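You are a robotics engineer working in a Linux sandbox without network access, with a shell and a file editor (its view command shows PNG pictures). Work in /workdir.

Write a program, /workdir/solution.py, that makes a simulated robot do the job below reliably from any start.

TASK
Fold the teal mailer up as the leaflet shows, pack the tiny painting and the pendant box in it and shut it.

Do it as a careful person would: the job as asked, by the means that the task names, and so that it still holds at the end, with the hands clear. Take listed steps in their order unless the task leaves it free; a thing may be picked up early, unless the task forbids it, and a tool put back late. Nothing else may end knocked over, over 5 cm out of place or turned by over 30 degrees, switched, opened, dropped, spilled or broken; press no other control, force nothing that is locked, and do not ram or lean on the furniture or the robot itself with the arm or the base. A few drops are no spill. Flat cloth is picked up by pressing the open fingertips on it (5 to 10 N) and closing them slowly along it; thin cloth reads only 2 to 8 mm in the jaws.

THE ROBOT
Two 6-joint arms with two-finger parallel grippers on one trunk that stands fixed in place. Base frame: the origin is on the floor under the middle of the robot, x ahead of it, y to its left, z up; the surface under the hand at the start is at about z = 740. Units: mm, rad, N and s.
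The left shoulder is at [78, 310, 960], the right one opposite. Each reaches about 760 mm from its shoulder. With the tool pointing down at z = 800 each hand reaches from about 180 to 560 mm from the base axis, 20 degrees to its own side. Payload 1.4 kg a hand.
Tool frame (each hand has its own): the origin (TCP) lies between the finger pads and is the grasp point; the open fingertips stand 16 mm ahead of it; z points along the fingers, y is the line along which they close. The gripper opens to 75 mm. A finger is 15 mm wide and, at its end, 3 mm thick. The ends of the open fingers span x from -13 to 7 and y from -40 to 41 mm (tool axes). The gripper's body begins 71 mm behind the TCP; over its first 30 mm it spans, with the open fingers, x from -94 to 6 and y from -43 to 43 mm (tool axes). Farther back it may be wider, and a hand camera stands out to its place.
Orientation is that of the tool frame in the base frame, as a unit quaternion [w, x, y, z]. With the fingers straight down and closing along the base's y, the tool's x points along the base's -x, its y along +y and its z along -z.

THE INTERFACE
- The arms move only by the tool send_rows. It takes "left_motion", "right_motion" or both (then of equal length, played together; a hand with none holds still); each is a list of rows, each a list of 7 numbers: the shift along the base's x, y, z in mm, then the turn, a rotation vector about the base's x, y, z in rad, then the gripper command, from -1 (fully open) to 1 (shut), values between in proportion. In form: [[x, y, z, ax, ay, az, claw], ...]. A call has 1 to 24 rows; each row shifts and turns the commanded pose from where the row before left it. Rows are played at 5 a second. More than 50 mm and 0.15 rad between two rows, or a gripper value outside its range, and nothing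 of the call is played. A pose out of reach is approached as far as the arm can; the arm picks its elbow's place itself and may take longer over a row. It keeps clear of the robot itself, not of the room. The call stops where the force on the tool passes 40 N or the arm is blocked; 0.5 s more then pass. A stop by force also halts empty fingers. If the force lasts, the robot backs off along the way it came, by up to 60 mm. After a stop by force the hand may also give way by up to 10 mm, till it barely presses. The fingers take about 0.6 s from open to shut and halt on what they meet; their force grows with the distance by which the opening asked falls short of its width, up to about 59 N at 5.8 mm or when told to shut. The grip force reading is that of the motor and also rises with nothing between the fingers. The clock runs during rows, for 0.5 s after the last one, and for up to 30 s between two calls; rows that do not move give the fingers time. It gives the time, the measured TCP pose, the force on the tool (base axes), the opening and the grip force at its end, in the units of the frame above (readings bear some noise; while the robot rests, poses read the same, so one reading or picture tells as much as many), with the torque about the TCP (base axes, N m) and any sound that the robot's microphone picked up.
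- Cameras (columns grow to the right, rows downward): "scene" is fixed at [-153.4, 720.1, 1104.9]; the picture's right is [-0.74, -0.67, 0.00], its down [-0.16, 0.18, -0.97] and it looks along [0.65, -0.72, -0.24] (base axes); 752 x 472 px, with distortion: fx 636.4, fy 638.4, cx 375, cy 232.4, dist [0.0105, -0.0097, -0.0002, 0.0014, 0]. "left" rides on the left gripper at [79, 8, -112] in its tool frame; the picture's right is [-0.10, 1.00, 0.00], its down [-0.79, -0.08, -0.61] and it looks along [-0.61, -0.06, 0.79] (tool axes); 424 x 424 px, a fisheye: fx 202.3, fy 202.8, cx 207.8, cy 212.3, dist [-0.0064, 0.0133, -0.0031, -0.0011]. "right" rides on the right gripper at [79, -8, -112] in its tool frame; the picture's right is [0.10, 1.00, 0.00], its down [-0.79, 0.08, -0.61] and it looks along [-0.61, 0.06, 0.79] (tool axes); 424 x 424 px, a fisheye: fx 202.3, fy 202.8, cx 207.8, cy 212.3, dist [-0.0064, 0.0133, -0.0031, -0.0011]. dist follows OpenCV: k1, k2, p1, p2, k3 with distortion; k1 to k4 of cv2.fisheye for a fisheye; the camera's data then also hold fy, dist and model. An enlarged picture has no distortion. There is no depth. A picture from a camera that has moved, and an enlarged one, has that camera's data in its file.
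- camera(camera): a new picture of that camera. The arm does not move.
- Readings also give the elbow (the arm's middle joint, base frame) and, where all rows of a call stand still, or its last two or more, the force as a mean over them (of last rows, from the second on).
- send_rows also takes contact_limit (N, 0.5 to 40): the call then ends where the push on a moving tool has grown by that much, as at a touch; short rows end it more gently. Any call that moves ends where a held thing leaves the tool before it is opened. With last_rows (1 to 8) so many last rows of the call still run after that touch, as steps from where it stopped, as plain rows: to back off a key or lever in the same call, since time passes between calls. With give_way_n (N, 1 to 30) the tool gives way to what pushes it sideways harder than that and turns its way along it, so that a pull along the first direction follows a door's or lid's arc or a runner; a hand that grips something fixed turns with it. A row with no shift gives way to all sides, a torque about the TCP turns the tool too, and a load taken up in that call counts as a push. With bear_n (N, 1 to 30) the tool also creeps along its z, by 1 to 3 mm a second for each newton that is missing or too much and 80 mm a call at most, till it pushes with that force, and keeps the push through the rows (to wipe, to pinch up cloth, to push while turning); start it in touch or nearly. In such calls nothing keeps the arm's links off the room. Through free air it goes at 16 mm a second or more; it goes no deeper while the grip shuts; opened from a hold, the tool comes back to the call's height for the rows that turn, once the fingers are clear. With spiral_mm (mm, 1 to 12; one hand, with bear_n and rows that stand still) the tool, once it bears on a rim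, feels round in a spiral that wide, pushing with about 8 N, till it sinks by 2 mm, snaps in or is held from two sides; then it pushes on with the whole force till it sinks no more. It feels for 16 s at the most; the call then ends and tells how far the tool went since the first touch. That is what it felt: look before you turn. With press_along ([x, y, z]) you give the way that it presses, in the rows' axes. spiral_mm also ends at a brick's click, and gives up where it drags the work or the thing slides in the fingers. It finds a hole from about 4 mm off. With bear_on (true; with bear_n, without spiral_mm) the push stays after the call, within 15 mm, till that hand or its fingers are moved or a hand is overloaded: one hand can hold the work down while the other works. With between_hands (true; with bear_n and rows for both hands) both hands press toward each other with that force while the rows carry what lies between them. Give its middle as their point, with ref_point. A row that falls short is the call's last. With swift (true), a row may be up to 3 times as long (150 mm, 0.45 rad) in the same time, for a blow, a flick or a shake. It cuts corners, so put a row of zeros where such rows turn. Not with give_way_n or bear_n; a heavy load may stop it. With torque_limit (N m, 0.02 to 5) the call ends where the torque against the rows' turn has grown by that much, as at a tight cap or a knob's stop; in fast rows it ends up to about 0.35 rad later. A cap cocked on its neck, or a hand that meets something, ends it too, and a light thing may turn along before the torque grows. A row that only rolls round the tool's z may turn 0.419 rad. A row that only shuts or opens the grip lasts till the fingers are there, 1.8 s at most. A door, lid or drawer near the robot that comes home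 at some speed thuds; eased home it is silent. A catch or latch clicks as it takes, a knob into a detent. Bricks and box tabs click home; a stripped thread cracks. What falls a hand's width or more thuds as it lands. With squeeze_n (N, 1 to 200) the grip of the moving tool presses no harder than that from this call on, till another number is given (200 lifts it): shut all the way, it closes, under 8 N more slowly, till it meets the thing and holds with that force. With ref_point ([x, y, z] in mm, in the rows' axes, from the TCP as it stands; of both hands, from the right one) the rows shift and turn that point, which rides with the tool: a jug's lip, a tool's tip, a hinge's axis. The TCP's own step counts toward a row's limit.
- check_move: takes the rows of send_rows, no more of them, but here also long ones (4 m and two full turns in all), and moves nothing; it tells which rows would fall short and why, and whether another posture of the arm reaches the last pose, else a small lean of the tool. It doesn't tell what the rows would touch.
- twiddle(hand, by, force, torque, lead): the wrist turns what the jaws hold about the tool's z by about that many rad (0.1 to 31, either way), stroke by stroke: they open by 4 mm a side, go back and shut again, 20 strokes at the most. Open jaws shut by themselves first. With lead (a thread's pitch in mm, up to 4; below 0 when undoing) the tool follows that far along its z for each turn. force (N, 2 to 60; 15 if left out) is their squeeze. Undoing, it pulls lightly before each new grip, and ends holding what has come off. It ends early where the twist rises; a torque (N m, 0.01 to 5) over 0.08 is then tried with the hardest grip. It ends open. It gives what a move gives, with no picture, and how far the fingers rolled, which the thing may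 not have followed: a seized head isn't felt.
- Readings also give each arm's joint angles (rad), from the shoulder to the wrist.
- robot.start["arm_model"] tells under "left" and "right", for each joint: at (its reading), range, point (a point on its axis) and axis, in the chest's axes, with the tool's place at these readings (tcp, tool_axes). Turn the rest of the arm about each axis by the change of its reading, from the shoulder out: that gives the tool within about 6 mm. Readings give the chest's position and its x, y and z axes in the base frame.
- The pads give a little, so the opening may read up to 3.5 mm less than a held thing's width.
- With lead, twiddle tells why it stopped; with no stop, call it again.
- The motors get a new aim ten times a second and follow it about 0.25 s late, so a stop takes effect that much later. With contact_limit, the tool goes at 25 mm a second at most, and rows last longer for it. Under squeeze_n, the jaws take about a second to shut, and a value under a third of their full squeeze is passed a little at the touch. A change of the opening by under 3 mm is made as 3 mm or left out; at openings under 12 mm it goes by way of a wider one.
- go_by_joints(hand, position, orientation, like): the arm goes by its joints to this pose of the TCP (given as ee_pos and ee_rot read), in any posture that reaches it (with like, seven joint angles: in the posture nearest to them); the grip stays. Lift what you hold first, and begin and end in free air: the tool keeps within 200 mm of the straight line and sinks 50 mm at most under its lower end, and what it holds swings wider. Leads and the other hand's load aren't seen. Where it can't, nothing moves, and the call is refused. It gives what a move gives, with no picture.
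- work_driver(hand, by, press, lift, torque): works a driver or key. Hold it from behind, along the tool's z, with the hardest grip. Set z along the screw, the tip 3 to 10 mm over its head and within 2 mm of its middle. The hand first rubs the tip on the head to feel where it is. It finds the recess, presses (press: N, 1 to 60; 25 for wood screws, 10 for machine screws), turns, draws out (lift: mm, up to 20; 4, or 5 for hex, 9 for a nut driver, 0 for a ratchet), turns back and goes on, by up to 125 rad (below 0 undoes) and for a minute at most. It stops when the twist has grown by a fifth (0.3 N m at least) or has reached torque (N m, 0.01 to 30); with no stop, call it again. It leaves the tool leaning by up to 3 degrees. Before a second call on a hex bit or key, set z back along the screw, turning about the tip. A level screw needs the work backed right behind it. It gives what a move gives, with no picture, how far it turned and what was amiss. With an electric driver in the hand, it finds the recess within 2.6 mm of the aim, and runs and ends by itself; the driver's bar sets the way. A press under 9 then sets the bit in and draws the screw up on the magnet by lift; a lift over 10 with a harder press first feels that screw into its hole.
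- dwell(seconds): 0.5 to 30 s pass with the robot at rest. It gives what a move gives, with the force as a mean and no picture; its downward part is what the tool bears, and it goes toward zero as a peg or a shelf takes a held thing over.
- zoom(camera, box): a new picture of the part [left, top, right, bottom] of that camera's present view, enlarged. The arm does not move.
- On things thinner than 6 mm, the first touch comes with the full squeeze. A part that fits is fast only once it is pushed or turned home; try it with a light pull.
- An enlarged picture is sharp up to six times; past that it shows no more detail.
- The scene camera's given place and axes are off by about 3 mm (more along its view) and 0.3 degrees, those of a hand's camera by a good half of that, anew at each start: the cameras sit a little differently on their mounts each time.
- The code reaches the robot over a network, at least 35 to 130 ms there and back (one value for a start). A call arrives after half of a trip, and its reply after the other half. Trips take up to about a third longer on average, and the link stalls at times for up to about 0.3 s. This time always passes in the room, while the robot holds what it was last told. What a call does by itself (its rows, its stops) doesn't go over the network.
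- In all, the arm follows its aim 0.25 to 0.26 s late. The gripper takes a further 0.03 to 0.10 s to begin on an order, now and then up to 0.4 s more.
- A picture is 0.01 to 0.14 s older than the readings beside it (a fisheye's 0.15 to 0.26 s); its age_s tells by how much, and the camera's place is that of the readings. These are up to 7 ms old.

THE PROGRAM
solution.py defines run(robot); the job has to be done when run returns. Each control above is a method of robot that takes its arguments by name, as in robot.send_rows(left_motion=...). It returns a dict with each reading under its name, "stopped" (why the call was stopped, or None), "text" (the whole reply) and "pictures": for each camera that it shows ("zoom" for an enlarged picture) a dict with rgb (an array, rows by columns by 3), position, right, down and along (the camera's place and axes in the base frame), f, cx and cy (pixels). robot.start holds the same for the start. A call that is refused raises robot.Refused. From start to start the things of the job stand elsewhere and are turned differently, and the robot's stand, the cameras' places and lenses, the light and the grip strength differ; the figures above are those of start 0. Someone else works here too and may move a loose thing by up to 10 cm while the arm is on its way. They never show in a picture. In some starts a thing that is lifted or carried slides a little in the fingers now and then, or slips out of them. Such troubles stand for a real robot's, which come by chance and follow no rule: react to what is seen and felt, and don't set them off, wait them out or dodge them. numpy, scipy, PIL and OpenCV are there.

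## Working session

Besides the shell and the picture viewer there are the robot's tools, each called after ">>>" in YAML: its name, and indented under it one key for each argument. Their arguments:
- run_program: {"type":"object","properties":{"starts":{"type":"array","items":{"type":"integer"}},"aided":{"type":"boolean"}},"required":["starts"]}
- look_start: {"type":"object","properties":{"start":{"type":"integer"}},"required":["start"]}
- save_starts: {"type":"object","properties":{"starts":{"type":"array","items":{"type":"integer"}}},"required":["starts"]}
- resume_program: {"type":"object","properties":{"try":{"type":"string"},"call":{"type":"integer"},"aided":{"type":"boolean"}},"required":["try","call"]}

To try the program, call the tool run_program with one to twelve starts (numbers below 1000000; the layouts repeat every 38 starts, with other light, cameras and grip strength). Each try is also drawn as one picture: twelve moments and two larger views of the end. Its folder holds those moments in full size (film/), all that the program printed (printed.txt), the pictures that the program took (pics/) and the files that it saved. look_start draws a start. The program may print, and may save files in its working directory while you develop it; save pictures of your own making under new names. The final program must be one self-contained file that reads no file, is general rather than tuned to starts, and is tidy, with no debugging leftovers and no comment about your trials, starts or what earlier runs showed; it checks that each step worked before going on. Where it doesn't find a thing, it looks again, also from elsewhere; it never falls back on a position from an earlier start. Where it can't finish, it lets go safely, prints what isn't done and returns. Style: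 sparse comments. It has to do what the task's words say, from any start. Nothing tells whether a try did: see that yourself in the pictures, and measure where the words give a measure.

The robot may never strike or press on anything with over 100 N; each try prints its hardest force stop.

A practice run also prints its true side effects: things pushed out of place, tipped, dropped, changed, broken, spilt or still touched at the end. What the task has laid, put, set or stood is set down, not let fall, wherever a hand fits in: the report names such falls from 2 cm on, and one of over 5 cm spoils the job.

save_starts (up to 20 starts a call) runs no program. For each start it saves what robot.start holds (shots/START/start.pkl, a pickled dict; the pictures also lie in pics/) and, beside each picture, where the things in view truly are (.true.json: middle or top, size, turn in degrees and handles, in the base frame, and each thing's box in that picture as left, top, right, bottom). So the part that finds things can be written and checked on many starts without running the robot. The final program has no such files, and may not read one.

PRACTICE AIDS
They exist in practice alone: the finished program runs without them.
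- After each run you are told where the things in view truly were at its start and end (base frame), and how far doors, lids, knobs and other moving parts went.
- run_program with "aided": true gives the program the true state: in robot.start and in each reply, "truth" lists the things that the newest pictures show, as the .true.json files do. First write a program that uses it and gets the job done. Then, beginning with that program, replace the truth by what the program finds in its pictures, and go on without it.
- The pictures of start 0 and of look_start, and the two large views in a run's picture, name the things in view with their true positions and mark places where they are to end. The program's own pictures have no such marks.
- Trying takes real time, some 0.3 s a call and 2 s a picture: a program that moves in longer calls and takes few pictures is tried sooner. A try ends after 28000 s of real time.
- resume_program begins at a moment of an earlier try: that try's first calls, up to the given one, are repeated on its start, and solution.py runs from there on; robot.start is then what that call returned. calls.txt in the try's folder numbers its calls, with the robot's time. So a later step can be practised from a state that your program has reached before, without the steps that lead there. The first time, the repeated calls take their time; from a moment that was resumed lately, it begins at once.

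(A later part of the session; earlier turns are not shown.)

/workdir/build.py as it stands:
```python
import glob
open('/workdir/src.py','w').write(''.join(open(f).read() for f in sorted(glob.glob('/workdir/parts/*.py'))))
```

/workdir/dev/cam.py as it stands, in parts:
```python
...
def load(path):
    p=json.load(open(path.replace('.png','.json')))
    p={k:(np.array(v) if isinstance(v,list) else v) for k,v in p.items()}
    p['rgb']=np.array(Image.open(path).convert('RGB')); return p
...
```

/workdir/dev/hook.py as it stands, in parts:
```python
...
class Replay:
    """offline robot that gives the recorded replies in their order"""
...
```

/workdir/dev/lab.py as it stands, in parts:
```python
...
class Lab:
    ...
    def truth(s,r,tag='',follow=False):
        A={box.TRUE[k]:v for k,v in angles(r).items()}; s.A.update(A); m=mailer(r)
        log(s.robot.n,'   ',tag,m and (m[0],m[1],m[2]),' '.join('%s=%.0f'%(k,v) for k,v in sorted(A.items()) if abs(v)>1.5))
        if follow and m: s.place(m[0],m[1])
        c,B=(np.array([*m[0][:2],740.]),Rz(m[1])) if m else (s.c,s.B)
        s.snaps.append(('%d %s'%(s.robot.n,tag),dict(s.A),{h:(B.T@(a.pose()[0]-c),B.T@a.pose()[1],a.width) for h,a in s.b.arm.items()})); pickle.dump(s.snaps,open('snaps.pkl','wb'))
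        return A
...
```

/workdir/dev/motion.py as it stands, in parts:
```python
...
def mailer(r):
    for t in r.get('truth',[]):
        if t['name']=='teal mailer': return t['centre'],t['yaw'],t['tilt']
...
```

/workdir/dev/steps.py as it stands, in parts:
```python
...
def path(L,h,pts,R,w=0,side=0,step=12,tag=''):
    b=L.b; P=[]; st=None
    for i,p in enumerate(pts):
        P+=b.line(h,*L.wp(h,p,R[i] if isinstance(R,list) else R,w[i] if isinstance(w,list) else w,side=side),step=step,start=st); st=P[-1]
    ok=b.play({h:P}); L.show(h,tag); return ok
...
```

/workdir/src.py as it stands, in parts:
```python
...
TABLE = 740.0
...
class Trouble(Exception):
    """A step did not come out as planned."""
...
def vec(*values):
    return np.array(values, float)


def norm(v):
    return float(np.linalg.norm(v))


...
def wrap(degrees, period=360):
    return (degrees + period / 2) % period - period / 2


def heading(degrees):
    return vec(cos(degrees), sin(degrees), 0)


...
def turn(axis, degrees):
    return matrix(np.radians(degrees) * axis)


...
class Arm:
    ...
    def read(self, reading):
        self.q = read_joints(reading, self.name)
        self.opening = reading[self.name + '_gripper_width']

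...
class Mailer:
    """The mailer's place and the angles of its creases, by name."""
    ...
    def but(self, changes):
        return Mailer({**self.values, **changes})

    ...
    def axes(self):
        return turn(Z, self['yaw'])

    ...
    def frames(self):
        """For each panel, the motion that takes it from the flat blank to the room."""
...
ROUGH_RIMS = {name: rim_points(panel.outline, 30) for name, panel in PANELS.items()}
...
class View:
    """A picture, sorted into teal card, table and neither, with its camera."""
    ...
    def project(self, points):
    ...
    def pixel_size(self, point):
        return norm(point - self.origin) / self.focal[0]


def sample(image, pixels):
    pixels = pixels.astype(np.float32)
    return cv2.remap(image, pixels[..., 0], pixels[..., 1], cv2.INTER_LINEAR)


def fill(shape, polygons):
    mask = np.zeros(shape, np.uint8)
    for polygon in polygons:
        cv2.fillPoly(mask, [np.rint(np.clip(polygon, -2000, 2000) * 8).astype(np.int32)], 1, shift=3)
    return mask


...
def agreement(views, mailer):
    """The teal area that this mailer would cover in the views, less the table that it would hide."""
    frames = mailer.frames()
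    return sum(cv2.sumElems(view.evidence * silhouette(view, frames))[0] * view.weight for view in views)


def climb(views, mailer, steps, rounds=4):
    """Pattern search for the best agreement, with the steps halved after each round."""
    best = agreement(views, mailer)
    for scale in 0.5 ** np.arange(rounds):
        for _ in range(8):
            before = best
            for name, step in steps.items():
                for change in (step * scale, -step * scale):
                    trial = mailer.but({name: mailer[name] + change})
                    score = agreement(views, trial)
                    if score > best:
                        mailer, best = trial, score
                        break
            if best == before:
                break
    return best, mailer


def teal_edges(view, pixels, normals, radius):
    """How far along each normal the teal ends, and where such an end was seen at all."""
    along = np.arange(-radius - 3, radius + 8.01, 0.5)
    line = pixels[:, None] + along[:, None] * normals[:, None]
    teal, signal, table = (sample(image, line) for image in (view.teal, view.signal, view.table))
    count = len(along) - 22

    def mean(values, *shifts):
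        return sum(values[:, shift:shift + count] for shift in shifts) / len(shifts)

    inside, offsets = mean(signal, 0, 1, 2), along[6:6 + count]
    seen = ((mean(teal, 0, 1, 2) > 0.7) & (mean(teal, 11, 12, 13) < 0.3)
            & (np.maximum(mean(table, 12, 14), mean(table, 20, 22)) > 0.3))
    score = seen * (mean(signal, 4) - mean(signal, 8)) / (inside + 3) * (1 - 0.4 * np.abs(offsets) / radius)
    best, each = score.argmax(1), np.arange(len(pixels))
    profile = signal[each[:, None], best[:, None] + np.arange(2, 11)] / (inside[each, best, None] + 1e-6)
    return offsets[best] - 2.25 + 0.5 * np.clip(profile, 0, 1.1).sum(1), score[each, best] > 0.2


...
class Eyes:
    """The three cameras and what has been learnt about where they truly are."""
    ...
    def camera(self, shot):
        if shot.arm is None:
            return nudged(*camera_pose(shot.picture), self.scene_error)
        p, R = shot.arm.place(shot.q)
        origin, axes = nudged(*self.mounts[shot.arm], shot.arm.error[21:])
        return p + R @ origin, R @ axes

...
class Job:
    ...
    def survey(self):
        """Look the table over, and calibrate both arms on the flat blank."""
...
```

View /tmp/m.png

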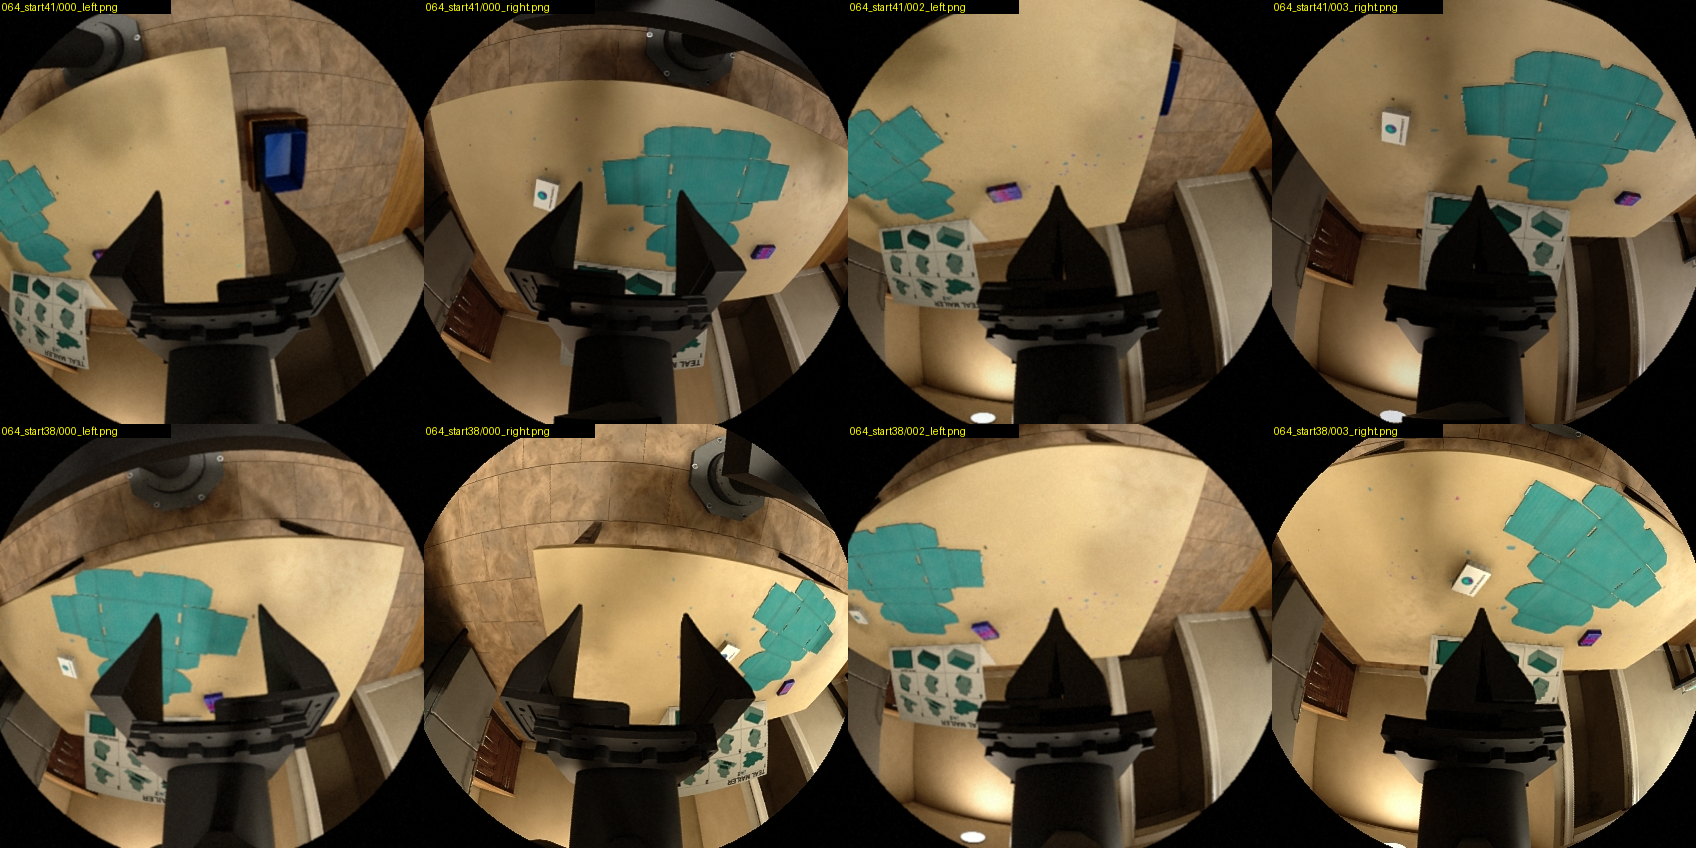

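```bash
cd /workdir && cat > /tmp/mos0.py <<'EOF'
import sys; sys.path[:0]=['/workdir/dev','/workdir']
import src as S, hook, numpy as np, glob, pickle, time
from src import *
out={}
for d in sorted(glob.glob('/workdir/runs/064_*')):
    R=hook.Replay(d); job=S.Job(R); box={}
    def cal(self,shots,blank,_c=S.Eyes.calibrate):
        b,sup=_c(self,shots,blank); box.update(shots=shots,b=b); raise hook.End()
    job.eyes.calibrate=cal.__get__(job.eyes)
    try: job.survey()
    except hook.End: pass
    m=R.truth['teal mailer']; T=Mailer({'x':m['centre'][0],'y':m['centre'][1],'yaw':m['yaw']})
    out[d[-2:]]=dict(views=[(s.picture,*job.eyes.camera(s),s.arm and s.arm.name) for s in box['shots']],b=box['b'].values,T=T.values,truth=R.truth)
pickle.dump(out,open('/tmp/mos.pkl','wb'))
EOF
python3 /tmp/mos0.py; cat > /tmp/mos1.py <<'EOF'
import sys; sys.path[:0]=['/workdir/dev','/workdir']
from src import *; import pickle, warnings; warnings.simplefilter('ignore')
D=pickle.load(open('/tmp/mos.pkl','rb')); ims=[]
G=np.stack(np.meshgrid(np.arange(80,860,4.),np.arange(-640,640,4.),[TABLE],indexing='ij'),-1)[:,:,0]
for k,d in D.items():
    b=Mailer(d['b']); L=[]
    for pic,o,A,arm in d['views']:
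        if not arm: continue
        v=View(pic,o,A); px=v.project(G); rgb=sample(v.rgb,px); near=np.linalg.norm(G-b.middle,axis=-1)<250; t=sample(v.table,px)>.9
        ref=np.median(rgb[near&t],0); c=rgb/ref; c[c.max(-1)<.22]=np.nan; L.append(c)
    M=np.nanmedian(L,0); im=np.nan_to_num(np.clip(M*170,0,255)).astype(np.uint8)[::-1,::-1]; ims.append(im)
im=np.vstack([np.hstack(ims[i:i+4]) for i in(0,4,8)]); cv2.imwrite('/tmp/m.png',cv2.resize(im[...,::-1],None,fx=1.4,fy=1.4))
EOF
python3 /tmp/mos1.py
```

```text
(no output)
```

View /tmp/m.png

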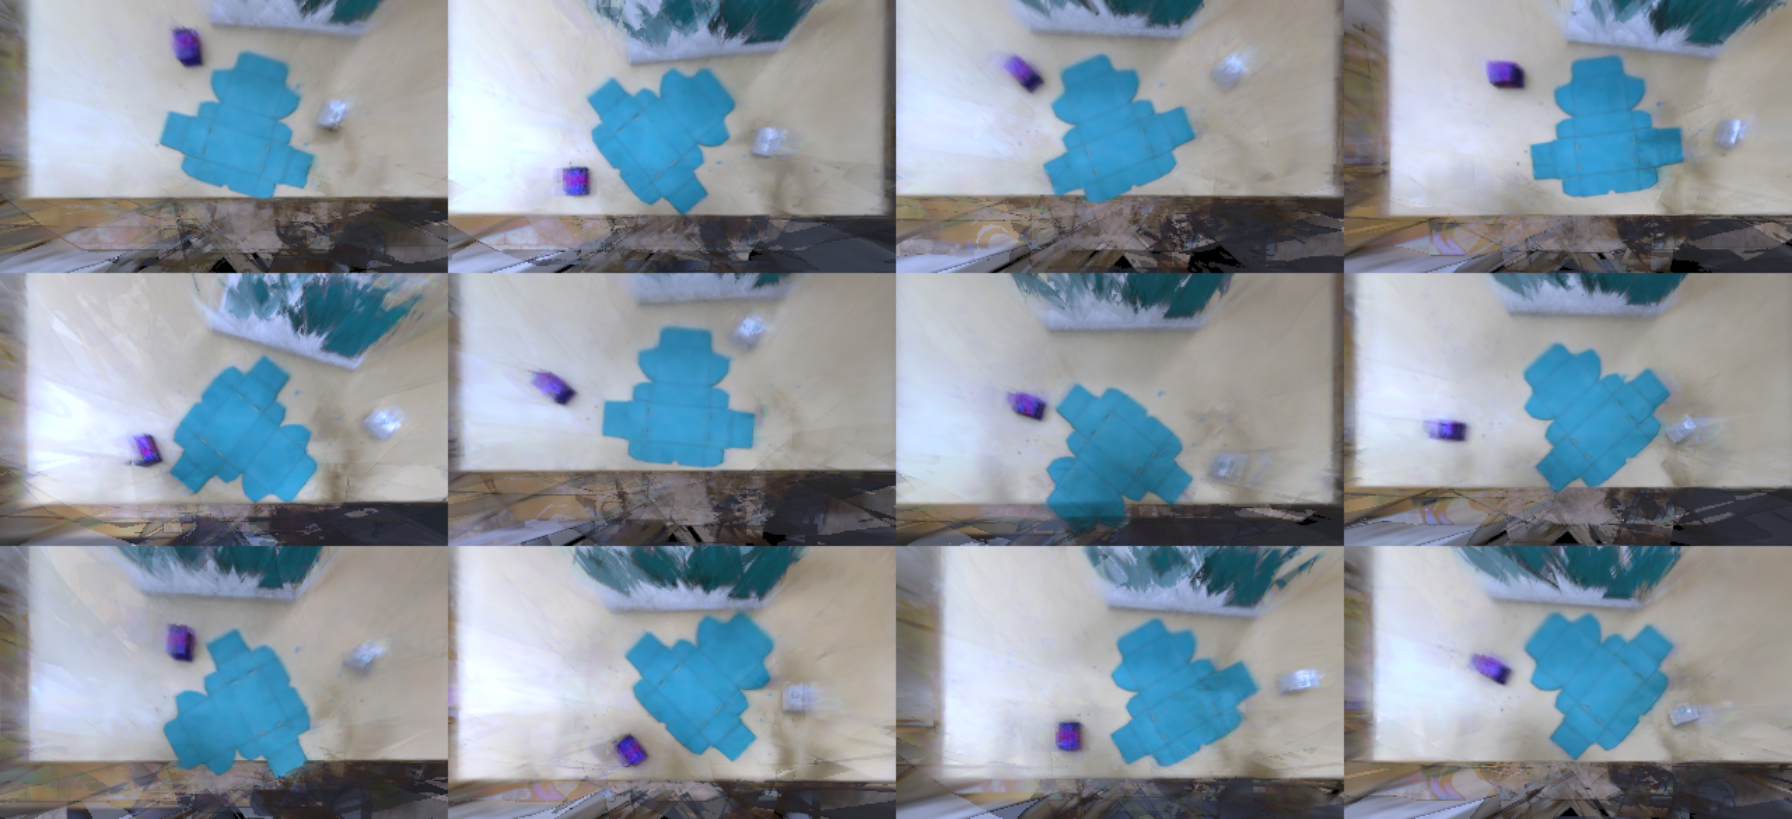

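```bash
cd /workdir && cat > parts/35_table.py <<'EOF'


# ---------------------------------------------------------------- the table and the goods

CELL = 4.0
GRID = np.stack(np.meshgrid(np.arange(80, 860, CELL), np.arange(-640, 640, CELL), TABLE, indexing='ij'), -1)[:, :, 0]
GOODS = {'painting': vec(76, 51, 17), 'pendant box': vec(70, 48, 18)}
Item = namedtuple('Item', 'name p yaw')


def cells(points):
    """Column and row in GRID."""
    return (points[..., 1::-1] - GRID[0, 0, 1::-1]) / CELL


def footprint(mailer):
    return fill(GRID.shape[:2], [cells(ROUGH_RIMS[name][0] @ R.T + t) for name, (R, t) in mailer.frames().items()])


def distance_to(mask):
    return ndimage.distance_transform_edt(mask == 0) * CELL


def tints(rgb):
    """Brightness, blueness and greenness."""
    red, green, blue = np.moveaxis(np.log(rgb + 8), -1, 0)
    return np.stack([np.maximum(red, blue), blue - red, green - (red + blue) / 2], -1)


def mosaic(views, height):
    """The tints of a level plane seen from above, relative to the bare table; NaN where only the robot shows."""
    layers = []
    for view in views:
        pixels = view.project(GRID + height * Z)
        layer, bare = tints(sample(view.rgb, pixels)), sample(view.table, pixels) > 0.9
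        bare &= (GRID[..., 0] > 300) & (np.abs(GRID[..., 1]) < 500)
        if bare.sum() > 200:
            layer -= np.median(layer[bare], 0)
            layer[layer[..., 0] < -1.2] = np.nan
            layers.append(layer)
    if not layers:
        raise Trouble('the table does not show')
    return np.ma.median(np.ma.masked_invalid(layers), 0).filled(np.nan)


def local_table(tint):
    """The bare table's tints round each cell, which change with the light."""
    bare = (np.abs(tint) < (0.6, 0.25, 0.12)).all(-1, keepdims=True)
    local = 0
    for _ in range(2):
        local = (ndimage.gaussian_filter(np.where(bare, tint, 0), (12, 12, 0))
                 / (ndimage.gaussian_filter(bare * 1.0, (12, 12, 0)) + 1e-3))
        bare = bare & (np.abs(tint - local)[..., 1:2] < 0.08)
    return local


def likeness(name, tint):
    """From 1 for the item's colour to -1 for the table's, given tints relative to the table."""
    bright, blue, green = np.moveaxis(np.nan_to_num(tint, nan=-9), -1, 0)
    bare = np.clip((0.13 - np.hypot(blue, 0.7 * green)) / 0.05, 0, 1)
    if name == 'painting':
        own = np.clip((-green - 0.25) / 0.15, 0, 1) * (bright > -1.5)
    else:
        own = np.clip((blue - 0.12) / 0.05, 0, 1) * (np.abs(green) < 0.25) * (bright > -0.5)
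    return own - bare * (bright > -1.0)


class Table:
    """The table's near edge, and the distance of each cell from the leaflet."""

    def __init__(self, views, blank):
        tint = mosaic(views, 0)
        profile = np.median(np.nan_to_num(tint[..., 0], nan=-1.2)[:, np.abs(GRID[0, :, 1]) < 480], 1)
        self.edge = GRID[2 + np.argmax((profile[4:] - profile[:-4])[:80]), 0, 0]
        odd = np.nan_to_num(np.linalg.norm((tint - local_table(tint))[..., 1:], axis=-1)) > 0.16
        odd &= (distance_to(footprint(blank)) > 10) & (GRID[..., 0] > self.edge + 20) & (np.abs(GRID[..., 1]) < 480)
        labels, count = ndimage.label(ndimage.binary_opening(odd, iterations=2))
        leaflet = np.isin(labels, np.flatnonzero(np.bincount(labels.ravel())[1:] * CELL ** 2 > 15000) + 1)
        leaflet[-1] = True
        self.room = distance_to(leaflet)

    def to_leaflet(self, points):
        return ndimage.map_coordinates(self.room, np.moveaxis(cells(points)[..., ::-1], -1, 0), order=1, mode='nearest')


def corners(item):
    box = np.array([(x, y, z) for z in (0, 1) for x, y in ((-0.5, -0.5), (0.5, -0.5), (0.5, 0.5), (-0.5, 0.5))])
    return item.p + (box * GOODS[item.name]) @ turn(Z, item.yaw).T


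def find_item(name, views, allowed):
    """The item's place among the allowed cells, or None."""
    size = GOODS[name]
    tint = mosaic(views, size[2])
    table = local_table(tint)
    like = likeness(name, tint - table)
    score = ndimage.gaussian_filter(like, 3.5) - 0.7 * ndimage.gaussian_filter(np.maximum(like, 0), 14)
    cell = np.unravel_index(np.argmax(np.where(allowed, score, -9)), score.shape)
    if score[cell] < 0.1:
        return None
    p, patches = GRID[cell], []
    ring = p + np.array([radius * heading(a) for a in range(0, 360, 6) for radius in (60, 70, 80)])
    for view in sorted(views, key=lambda view: view.pixel_size(p)):
        pixels = view.project(ring[None])
        bare = sample(view.table, pixels) > 0.9
        if bare.mean() > 0.3 and len(patches) < 4:
            evidence = likeness(name, tints(view.rgb) - np.median(tints(sample(view.rgb, pixels))[bare], 0))
            if sample(evidence.astype(np.float32), view.project(p + size * (ring[None] - p + 70 * Z) / 250)).mean() > 0.3:
                patches.append((view, cv2.resize(evidence.astype(np.float32), None, fx=2, fy=2)))

    def agree(values):
        points = corners(Item(name, vec(*values[:2], TABLE), values[2]))
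        total = 0
        for view, evidence in patches:
            hull = cv2.convexHull((2 * view.project(points) + 0.5).astype(np.float32))[:, 0]
            low, high = np.maximum(hull.min(0).astype(int) - 1, 0), np.maximum(hull.max(0).astype(int) + 2, 1)
            patch = evidence[low[1]:high[1], low[0]:high[0]]
            total += np.sum(patch * fill(patch.shape, [hull - low])) if patch.size else 0
        return total

    if not patches:
        return None
    fits = [search(agree, vec(*p[:2], yaw), vec(6, 6, 12), 5) for yaw in range(0, 180, 45)]
    x, y, yaw = max(fits, key=lambda fit: fit[0])[1]
    return Item(name, vec(x, y, TABLE), wrap(yaw, 180))
EOF
python3 - <<'EOF'
s=open('/workdir/parts/30_vision.py').read()
a=s.index("def climb"); b=s.index("def teal_edges")
s=s[:a]+'''def search(score, values, steps, rounds):
    """Pattern search for the best score, with the steps halved after each round."""
    best = score(values)
    for scale in 0.5 ** np.arange(rounds):
        for _ in range(8):
            before = best
            for step in np.diag(steps * scale):
                for trial in (values + step, values - step):
                    result = score(trial)
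                    if result > best:
                        values, best = trial, result
                        break
            if best == before:
                break
    return best, values


def climb(views, mailer, steps, rounds=4):
    """The best agreement that the named values can give, and the mailer that gives it."""
    best, values = search(lambda values: agreement(views, mailer.but(dict(zip(steps, values)))),
                          vec(*(mailer[name] for name in steps)), vec(*steps.values()), rounds)
    return best, mailer.but(dict(zip(steps, values)))


'''+s[b:]
open('/workdir/parts/30_vision.py','w').write(s)
EOF
python3 build.py; cat > /tmp/mos2.py <<'EOF'
import sys; sys.path[:0]=['/workdir/dev','/workdir']
from src import *; import pickle, time
np.set_printoptions(precision=1,suppress=True,linewidth=200)
D=pickle.load(open('/tmp/mos.pkl','rb')); ims=[]
for k,d in D.items():
    b,T=Mailer(d['b']),Mailer(d['T']); V=[View(p,o,A) for p,o,A,arm in d['views'] if arm]; t=time.time(); tab=Table(V,b); t1=time.time()-t
    allowed=(distance_to(footprint(b))>15)&(tab.room>20)&(GRID[...,0]>tab.edge+15); o=[]
    tint=mosaic(V,18); rel=tint-local_table(tint); im=np.stack([likeness('painting',rel),likeness('pendant box',rel),(tab.room==0)*2-1.],-1)*127+127; im[int((tab.edge-80)/4)]=255
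    for n,tn in(('painting','tiny painting'),('pendant box','pendant box')):
        t=time.time(); it=find_item(n,V,allowed); tr=d['truth'][tn]; c=b.origin+b.axes@T.axes.T@(np.array(tr['centre'])-T.origin)
        o.append(it and (np.r_[(it.p-c)[:2],wrap(it.yaw-tr['yaw']-b['yaw']+T['yaw'],180)],round(time.time()-t,1)))
    print(k,tab.edge,round(t1,1),o); ims.append(im.astype(np.uint8)[::-1,::-1])
im=np.vstack([np.hstack(ims[i:i+4]) for i in(0,4,8)]); cv2.imwrite('/tmp/m.png',im[...,::-1])
EOF
python3 /tmp/mos2.py
```

```text
38 296.0 1.0 [(array([ 4.8,  5.8, 12.2]), 0.7), (array([11.2, -5.2, -1.8]), 0.7)]
39 244.0 0.6 [(array([-1.3,  4.6, -0.4]), 0.8), (array([-0.4, -1.2, -1.1]), 0.6)]
40 300.0 0.5 [(array([ 4. ,  3.8, -0.1]), 0.7), (array([ 7.1, -2.7, -0.6]), 0.6)]
41 244.0 0.5 [(array([2.3, 6.2, 1.3]), 0.7), (array([ 4.6, -6.4,  0.8]), 0.6)]
42 156.0 0.4 [(array([-2.5,  2.1,  1.5]), 0.7), (array([ 2.7, -4. ,  0.5]), 0.7)]
43 292.0 0.5 [(array([ 1.4,  2.6, -0.5]), 0.8), (array([ 5.8, -1.3,  3.3]), 0.7)]
44 164.0 0.6 [(array([-1.7,  1.5, -0.6]), 0.6), (array([ 1.5, -2.5,  1.1]), 0.7)]
45 248.0 0.6 [(array([2.7, 1.7, 1.6]), 0.7), (array([ 1.4, -1.5,  0.1]), 0.7)]
46 248.0 0.5 [(array([ 1.2, -1.2, -1.4]), 0.7), (array([ 3. , -5.2,  0.6]), 0.7)]
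47 192.0 0.5 [(array([-3.2,  1.6,  0.9]), 0.7), (array([ 2.8, -2.3,  0.4]), 0.6)]
48 200.0 0.5 [(array([ 1.1,  3.5, -0.6]), 0.7), (array([ 0.7, -5.9,  1.4]), 0.7)]
49 240.0 0.5 [(array([1.7, 1.2, 0.8]), 0.7), (array([ 0.1, -2.5,  0.8]), 0.8)]
```

View /tmp/m.png

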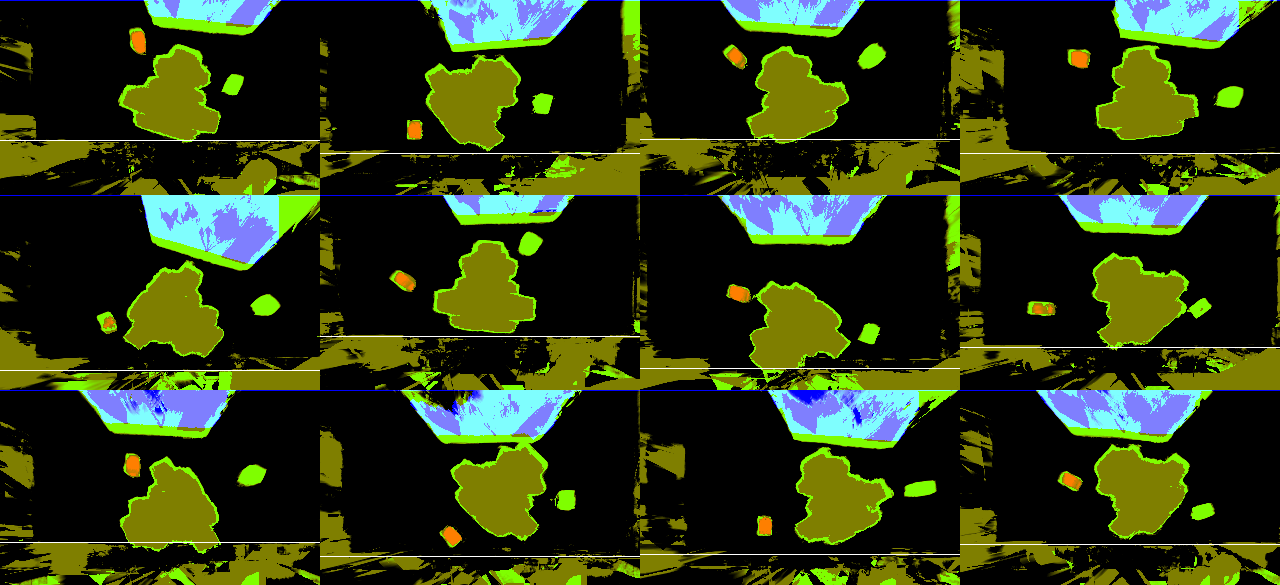

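```bash
cd /workdir && cat > /tmp/mos3.py <<'EOF'
import sys; sys.path[:0]=['/workdir/dev','/workdir']
from src import *; import pickle, time
np.set_printoptions(precision=1,suppress=True,linewidth=250)
D=pickle.load(open('/tmp/mos.pkl','rb'))
print([ (k,v) for k,v in D['38']['truth'].items() if 'mailer' not in k])
for k,d in D.items():
    b=Mailer(d['b']); V=[View(p,o,A) for p,o,A,arm in d['views'] if arm]; tint=mosaic(V,0); tab=Table(V,b)
    P=np.percentile(np.nan_to_num(tint[...,0],nan=-1.2)[:,np.abs(GRID[0,:,1])<480],60,1)
    print(k,' '.join('%d'%round(-10*p) for p in P[:70:2]),'| leaflet',GRID[tab.room==0][:,0].min())
EOF
python3 /tmp/mos3.py
```

```text
[('tiny painting', {'name': 'tiny painting', 'centre': [702.0, 85.0, 748.0], 'size': [76.0, 51.0, 17.0], 'yaw': -174.0, 'tilt': 0, 'foot_top_z': [740.0, 757.0], 'n': 37}), ('pendant box', {'name': 'pendant box', 'centre': [518.0, -297.0, 749.0], 'size': [70.0, 48.0, 18.0], 'yaw': 158.0, 'tilt': 0, 'foot_top_z': [740.0, 758.0], 'n': 37})]
38 7 7 7 7 7 7 6 6 5 3 3 3 3 3 3 4 4 3 3 3 3 3 3 3 4 4 5 1 0 0 0 0 0 0 0 | leaflet 760.0
39 9 9 9 8 8 6 6 7 5 3 4 4 4 4 4 4 4 4 4 4 4 0 0 0 0 0 0 1 1 1 1 1 1 1 1 | leaflet 680.0
40 9 9 9 8 7 6 6 6 6 4 4 3 4 4 4 4 4 4 4 4 3 3 3 4 4 4 5 4 0 0 0 0 0 0 0 | leaflet 752.0
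41 8 8 7 7 6 5 5 6 4 3 3 3 4 4 4 4 4 4 4 4 4 1 0 0 0 0 0 0 0 1 1 0 0 0 0 | leaflet 696.0
42 5 5 6 5 4 4 4 5 6 4 5 2 3 3 3 3 1 0 0 0 0 0 1 1 1 1 1 1 2 2 2 1 1 1 1 | leaflet 584.0
43 9 8 8 7 6 6 6 6 4 4 3 4 4 4 4 4 4 4 5 4 4 4 4 4 4 5 5 1 0 0 0 0 0 0 0 | leaflet 780.0
44 7 7 7 8 8 7 7 8 8 7 5 2 2 3 5 2 0 0 0 0 0 0 0 1 1 1 1 1 1 1 1 0 0 0 0 | leaflet 696.0
45 8 8 8 7 6 6 5 5 4 3 3 3 3 4 4 4 4 5 4 4 4 1 0 0 0 0 0 0 0 0 0 0 0 0 0 | leaflet 736.0
46 6 7 7 7 7 5 6 4 4 4 4 3 3 4 4 4 4 4 4 4 5 1 0 1 1 1 0 0 0 0 0 0 0 0 0 | leaflet 708.0
47 7 7 7 6 6 6 6 4 4 3 3 3 3 4 2 1 0 0 0 0 0 0 0 1 1 1 1 1 1 0 0 0 0 0 0 | leaflet 660.0
48 8 8 7 7 7 7 7 7 6 5 4 4 4 4 3 1 0 0 1 1 1 1 1 1 1 1 1 1 1 1 1 1 1 1 1 | leaflet 656.0
49 8 7 7 6 6 5 5 5 4 3 3 3 3 3 3 4 4 4 4 4 3 0 0 0 0 0 0 0 0 0 0 0 0 0 0 | leaflet 684.0
```

```bash
cd /workdir && python3 - <<'EOF'
s=open('/workdir/parts/35_table.py').read()
s=s.replace("""        profile = np.median(np.nan_to_num(tint[..., 0], nan=-1.2)[:, np.abs(GRID[0, :, 1]) < 480], 1)
        self.edge = GRID[2 + np.argmax((profile[4:] - profile[:-4])[:80]), 0, 0]
""","""        profile = np.percentile(np.nan_to_num(tint[:85, np.abs(GRID[0, :, 1]) < 480, 0], nan=-1.2), 60, 1)
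        self.edge = GRID[max(np.flatnonzero(profile[4:] - profile[:-4] > 0.17), default=0), 0, 0]
""")
open('/workdir/parts/35_table.py','w').write(s)
EOF
python3 build.py; python3 /tmp/mos2.py | cut -c1-12 | tr '\n' ' '; cat dev/box.py | head -40; cat tab.py; python3 - <<'EOF'
import sys; sys.path[:0]=['/workdir/dev','/workdir']
import hook
r=hook.read('/workdir/runs/064_start38')
print([t for t in r[-1][3]['truth'] if t['name']=='teal mailer'], r[-1][3]['truth'][-1]); print(r[1][3].keys())
EOF
```

```text
38 292.0 0.8 39 244.0 0.5 40 296.0 0.5 41 244.0 0.6 42 204.0 0.7 43 292.0 0.6 44 200.0 0.6 45 244.0 0.5 46 244.0 0.7 47 192.0 0.6 48 196.0 0.7 49 240.0 0.6 import numpy as np
from scipy.spatial.transform import Rotation as Rot
def arc(c,r,a0,a1,n): return [(c[0]+r*np.cos(a),c[1]+r*np.sin(a)) for a in np.radians(np.linspace(a0,a1,n))]
def sym(P): return P+[(-u,v) for u,v in P[::-1]]
# name: parent, point on the hinge, outward direction, outline
PANELS={'base':(None,(0,0),(0,0),sym([(88.3,-54),(88.3,54)])),
 'front':('base',(0,-54),(0,-1),sym([(85,-113),(85,-54)])),
 'back':('base',(0,54),(0,1),sym([(85,54),(85,113)])),
 'lid':('back',(0,113),(0,1),sym([(77.5,113),(77.5,217.5)])),
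 'tuck':('lid',(0,217.5),(0,1),sym([(72.5,217.5)]+arc((50.5,248.3),22,0,90,4)))}
for s,n in((1,'R'),(-1,'L')):
    m=lambda P:[(s*u,v) for u,v in P]
    ear=[(85,57.3),(131.7,57.3),(134.7,60.5),(134.7,95.2),(110,109.3),(85,111)]
    PANELS['fear'+n]=('front',(s*85,0),(s,0),m([(u,-v) for u,v in ear]))
    PANELS['bear'+n]=('back',(s*85,0),(s,0),m(ear))
    PANELS['outer'+n]=('base',(s*88.3,0),(s,0),m([(88.3,-55),(147.3,-55),(147.3,55),(88.3,55)]))
    PANELS['top'+n]=('outer'+n,(s*147.3,0),(s,0),m([(147.3,-51.5),(154,-51.5),(154,51.5),(147.3,51.5)]))
    PANELS['inner'+n]=('top'+n,(s*154,0),(s,0),m([(154,-51.5),(211,-48),(211,48),(154,51.5)]))
    PANELS['wing'+n]=('lid',(s*77,0),(s,0),m([(77,114.5),(96.7,124.3),(108.3,135),(118.3,147.7),(126,160.7),(126,193.3),(77,210.7)]))
TRUE={'front wall':'front','back wall':'back','lid':'lid','tuck flap':'tuck'}
for w,n in(('right','R'),('left','L')):
    TRUE.update({w+' front ear':'fear'+n,w+' back ear':'bear'+n,w+' outer wall':'outer'+n,w+' wall top':'top'+n,w+' inner wall':'inner'+n,w+' lid wing':'wing'+n})
def frames(A):
    T={}
    for n,(par,pt,d,_) in PANELS.items():
        if par is None: T[n]=(np.eye(3),np.zeros(3)); continue
        R=Rot.from_rotvec(np.radians(A.get(n,0))*np.array([d[1],-d[0],0.])).as_matrix(); o=np.array([*pt,1.5]); R0,t0=T[par]
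        T[n]=(R0@R,R0@(o-R@o)+t0)
    return T
def spot(A,name,u,v,z=1.5):
    R,t=frames(A)[name]; return R@[u,v,z]+t
import json,pickle,numpy as np
def truth(s):
    T={}
    for c in ['scene','left','right']:
        for t in json.load(open(f'shots/{s}/pics/000_{c}.true.json'))['things']:
            T[t['name']]=t
    return T
if __name__=='__main__':
  names=set()
  for s in range(38):
    T=truth(s); names|=set(T)
    d=pickle.load(open(f'shots/{s}/start.pkl','rb'))
    f=lambda n:(T[n]['centre'],T[n]['size'],T[n]['yaw']) if n in T else None
    print(s,f('teal mailer'),f('tiny painting'),f('pendant box'),d['pictures']['scene']['position'])
  print(sorted(names))
[{'name': 'teal mailer', 'centre': [428.0, -40.0, 741.0], 'size': [176.0, 108.0, 3.0], 'yaw': -107.0, 'tilt': 0, 'foot_top_z': [740.0, 743.0]}] {'name': 'teal mailer back wall', 'centre': [508.0, -65.0, 741.0], 'moves': 'turns', 'axis': [-0.3, -0.95, 0.0], 'pivot': [480.0, -56.0, 741.0], 'now': -0.0, 'shut_open': [90.0, 0.0]}
dict_keys(['stopped', 'time', 'left_ee_pos', 'left_ee_rot', 'left_wrist_force', 'left_moment', 'left_gripper_width', 'left_grasp_force', 'left_joint angles', 'left_elbow', 'right_ee_pos', 'right_ee_rot', 'right_wrist_force', 'right_moment', 'right_gripper_width', 'right_grasp_force', 'right_joint angles', 'right_elbow', "left joints allow a turn about the tool's z of", "right joints allow a turn about the tool's z of", 'chest position', 'chest axes', 'truth', 'pictures'])
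```

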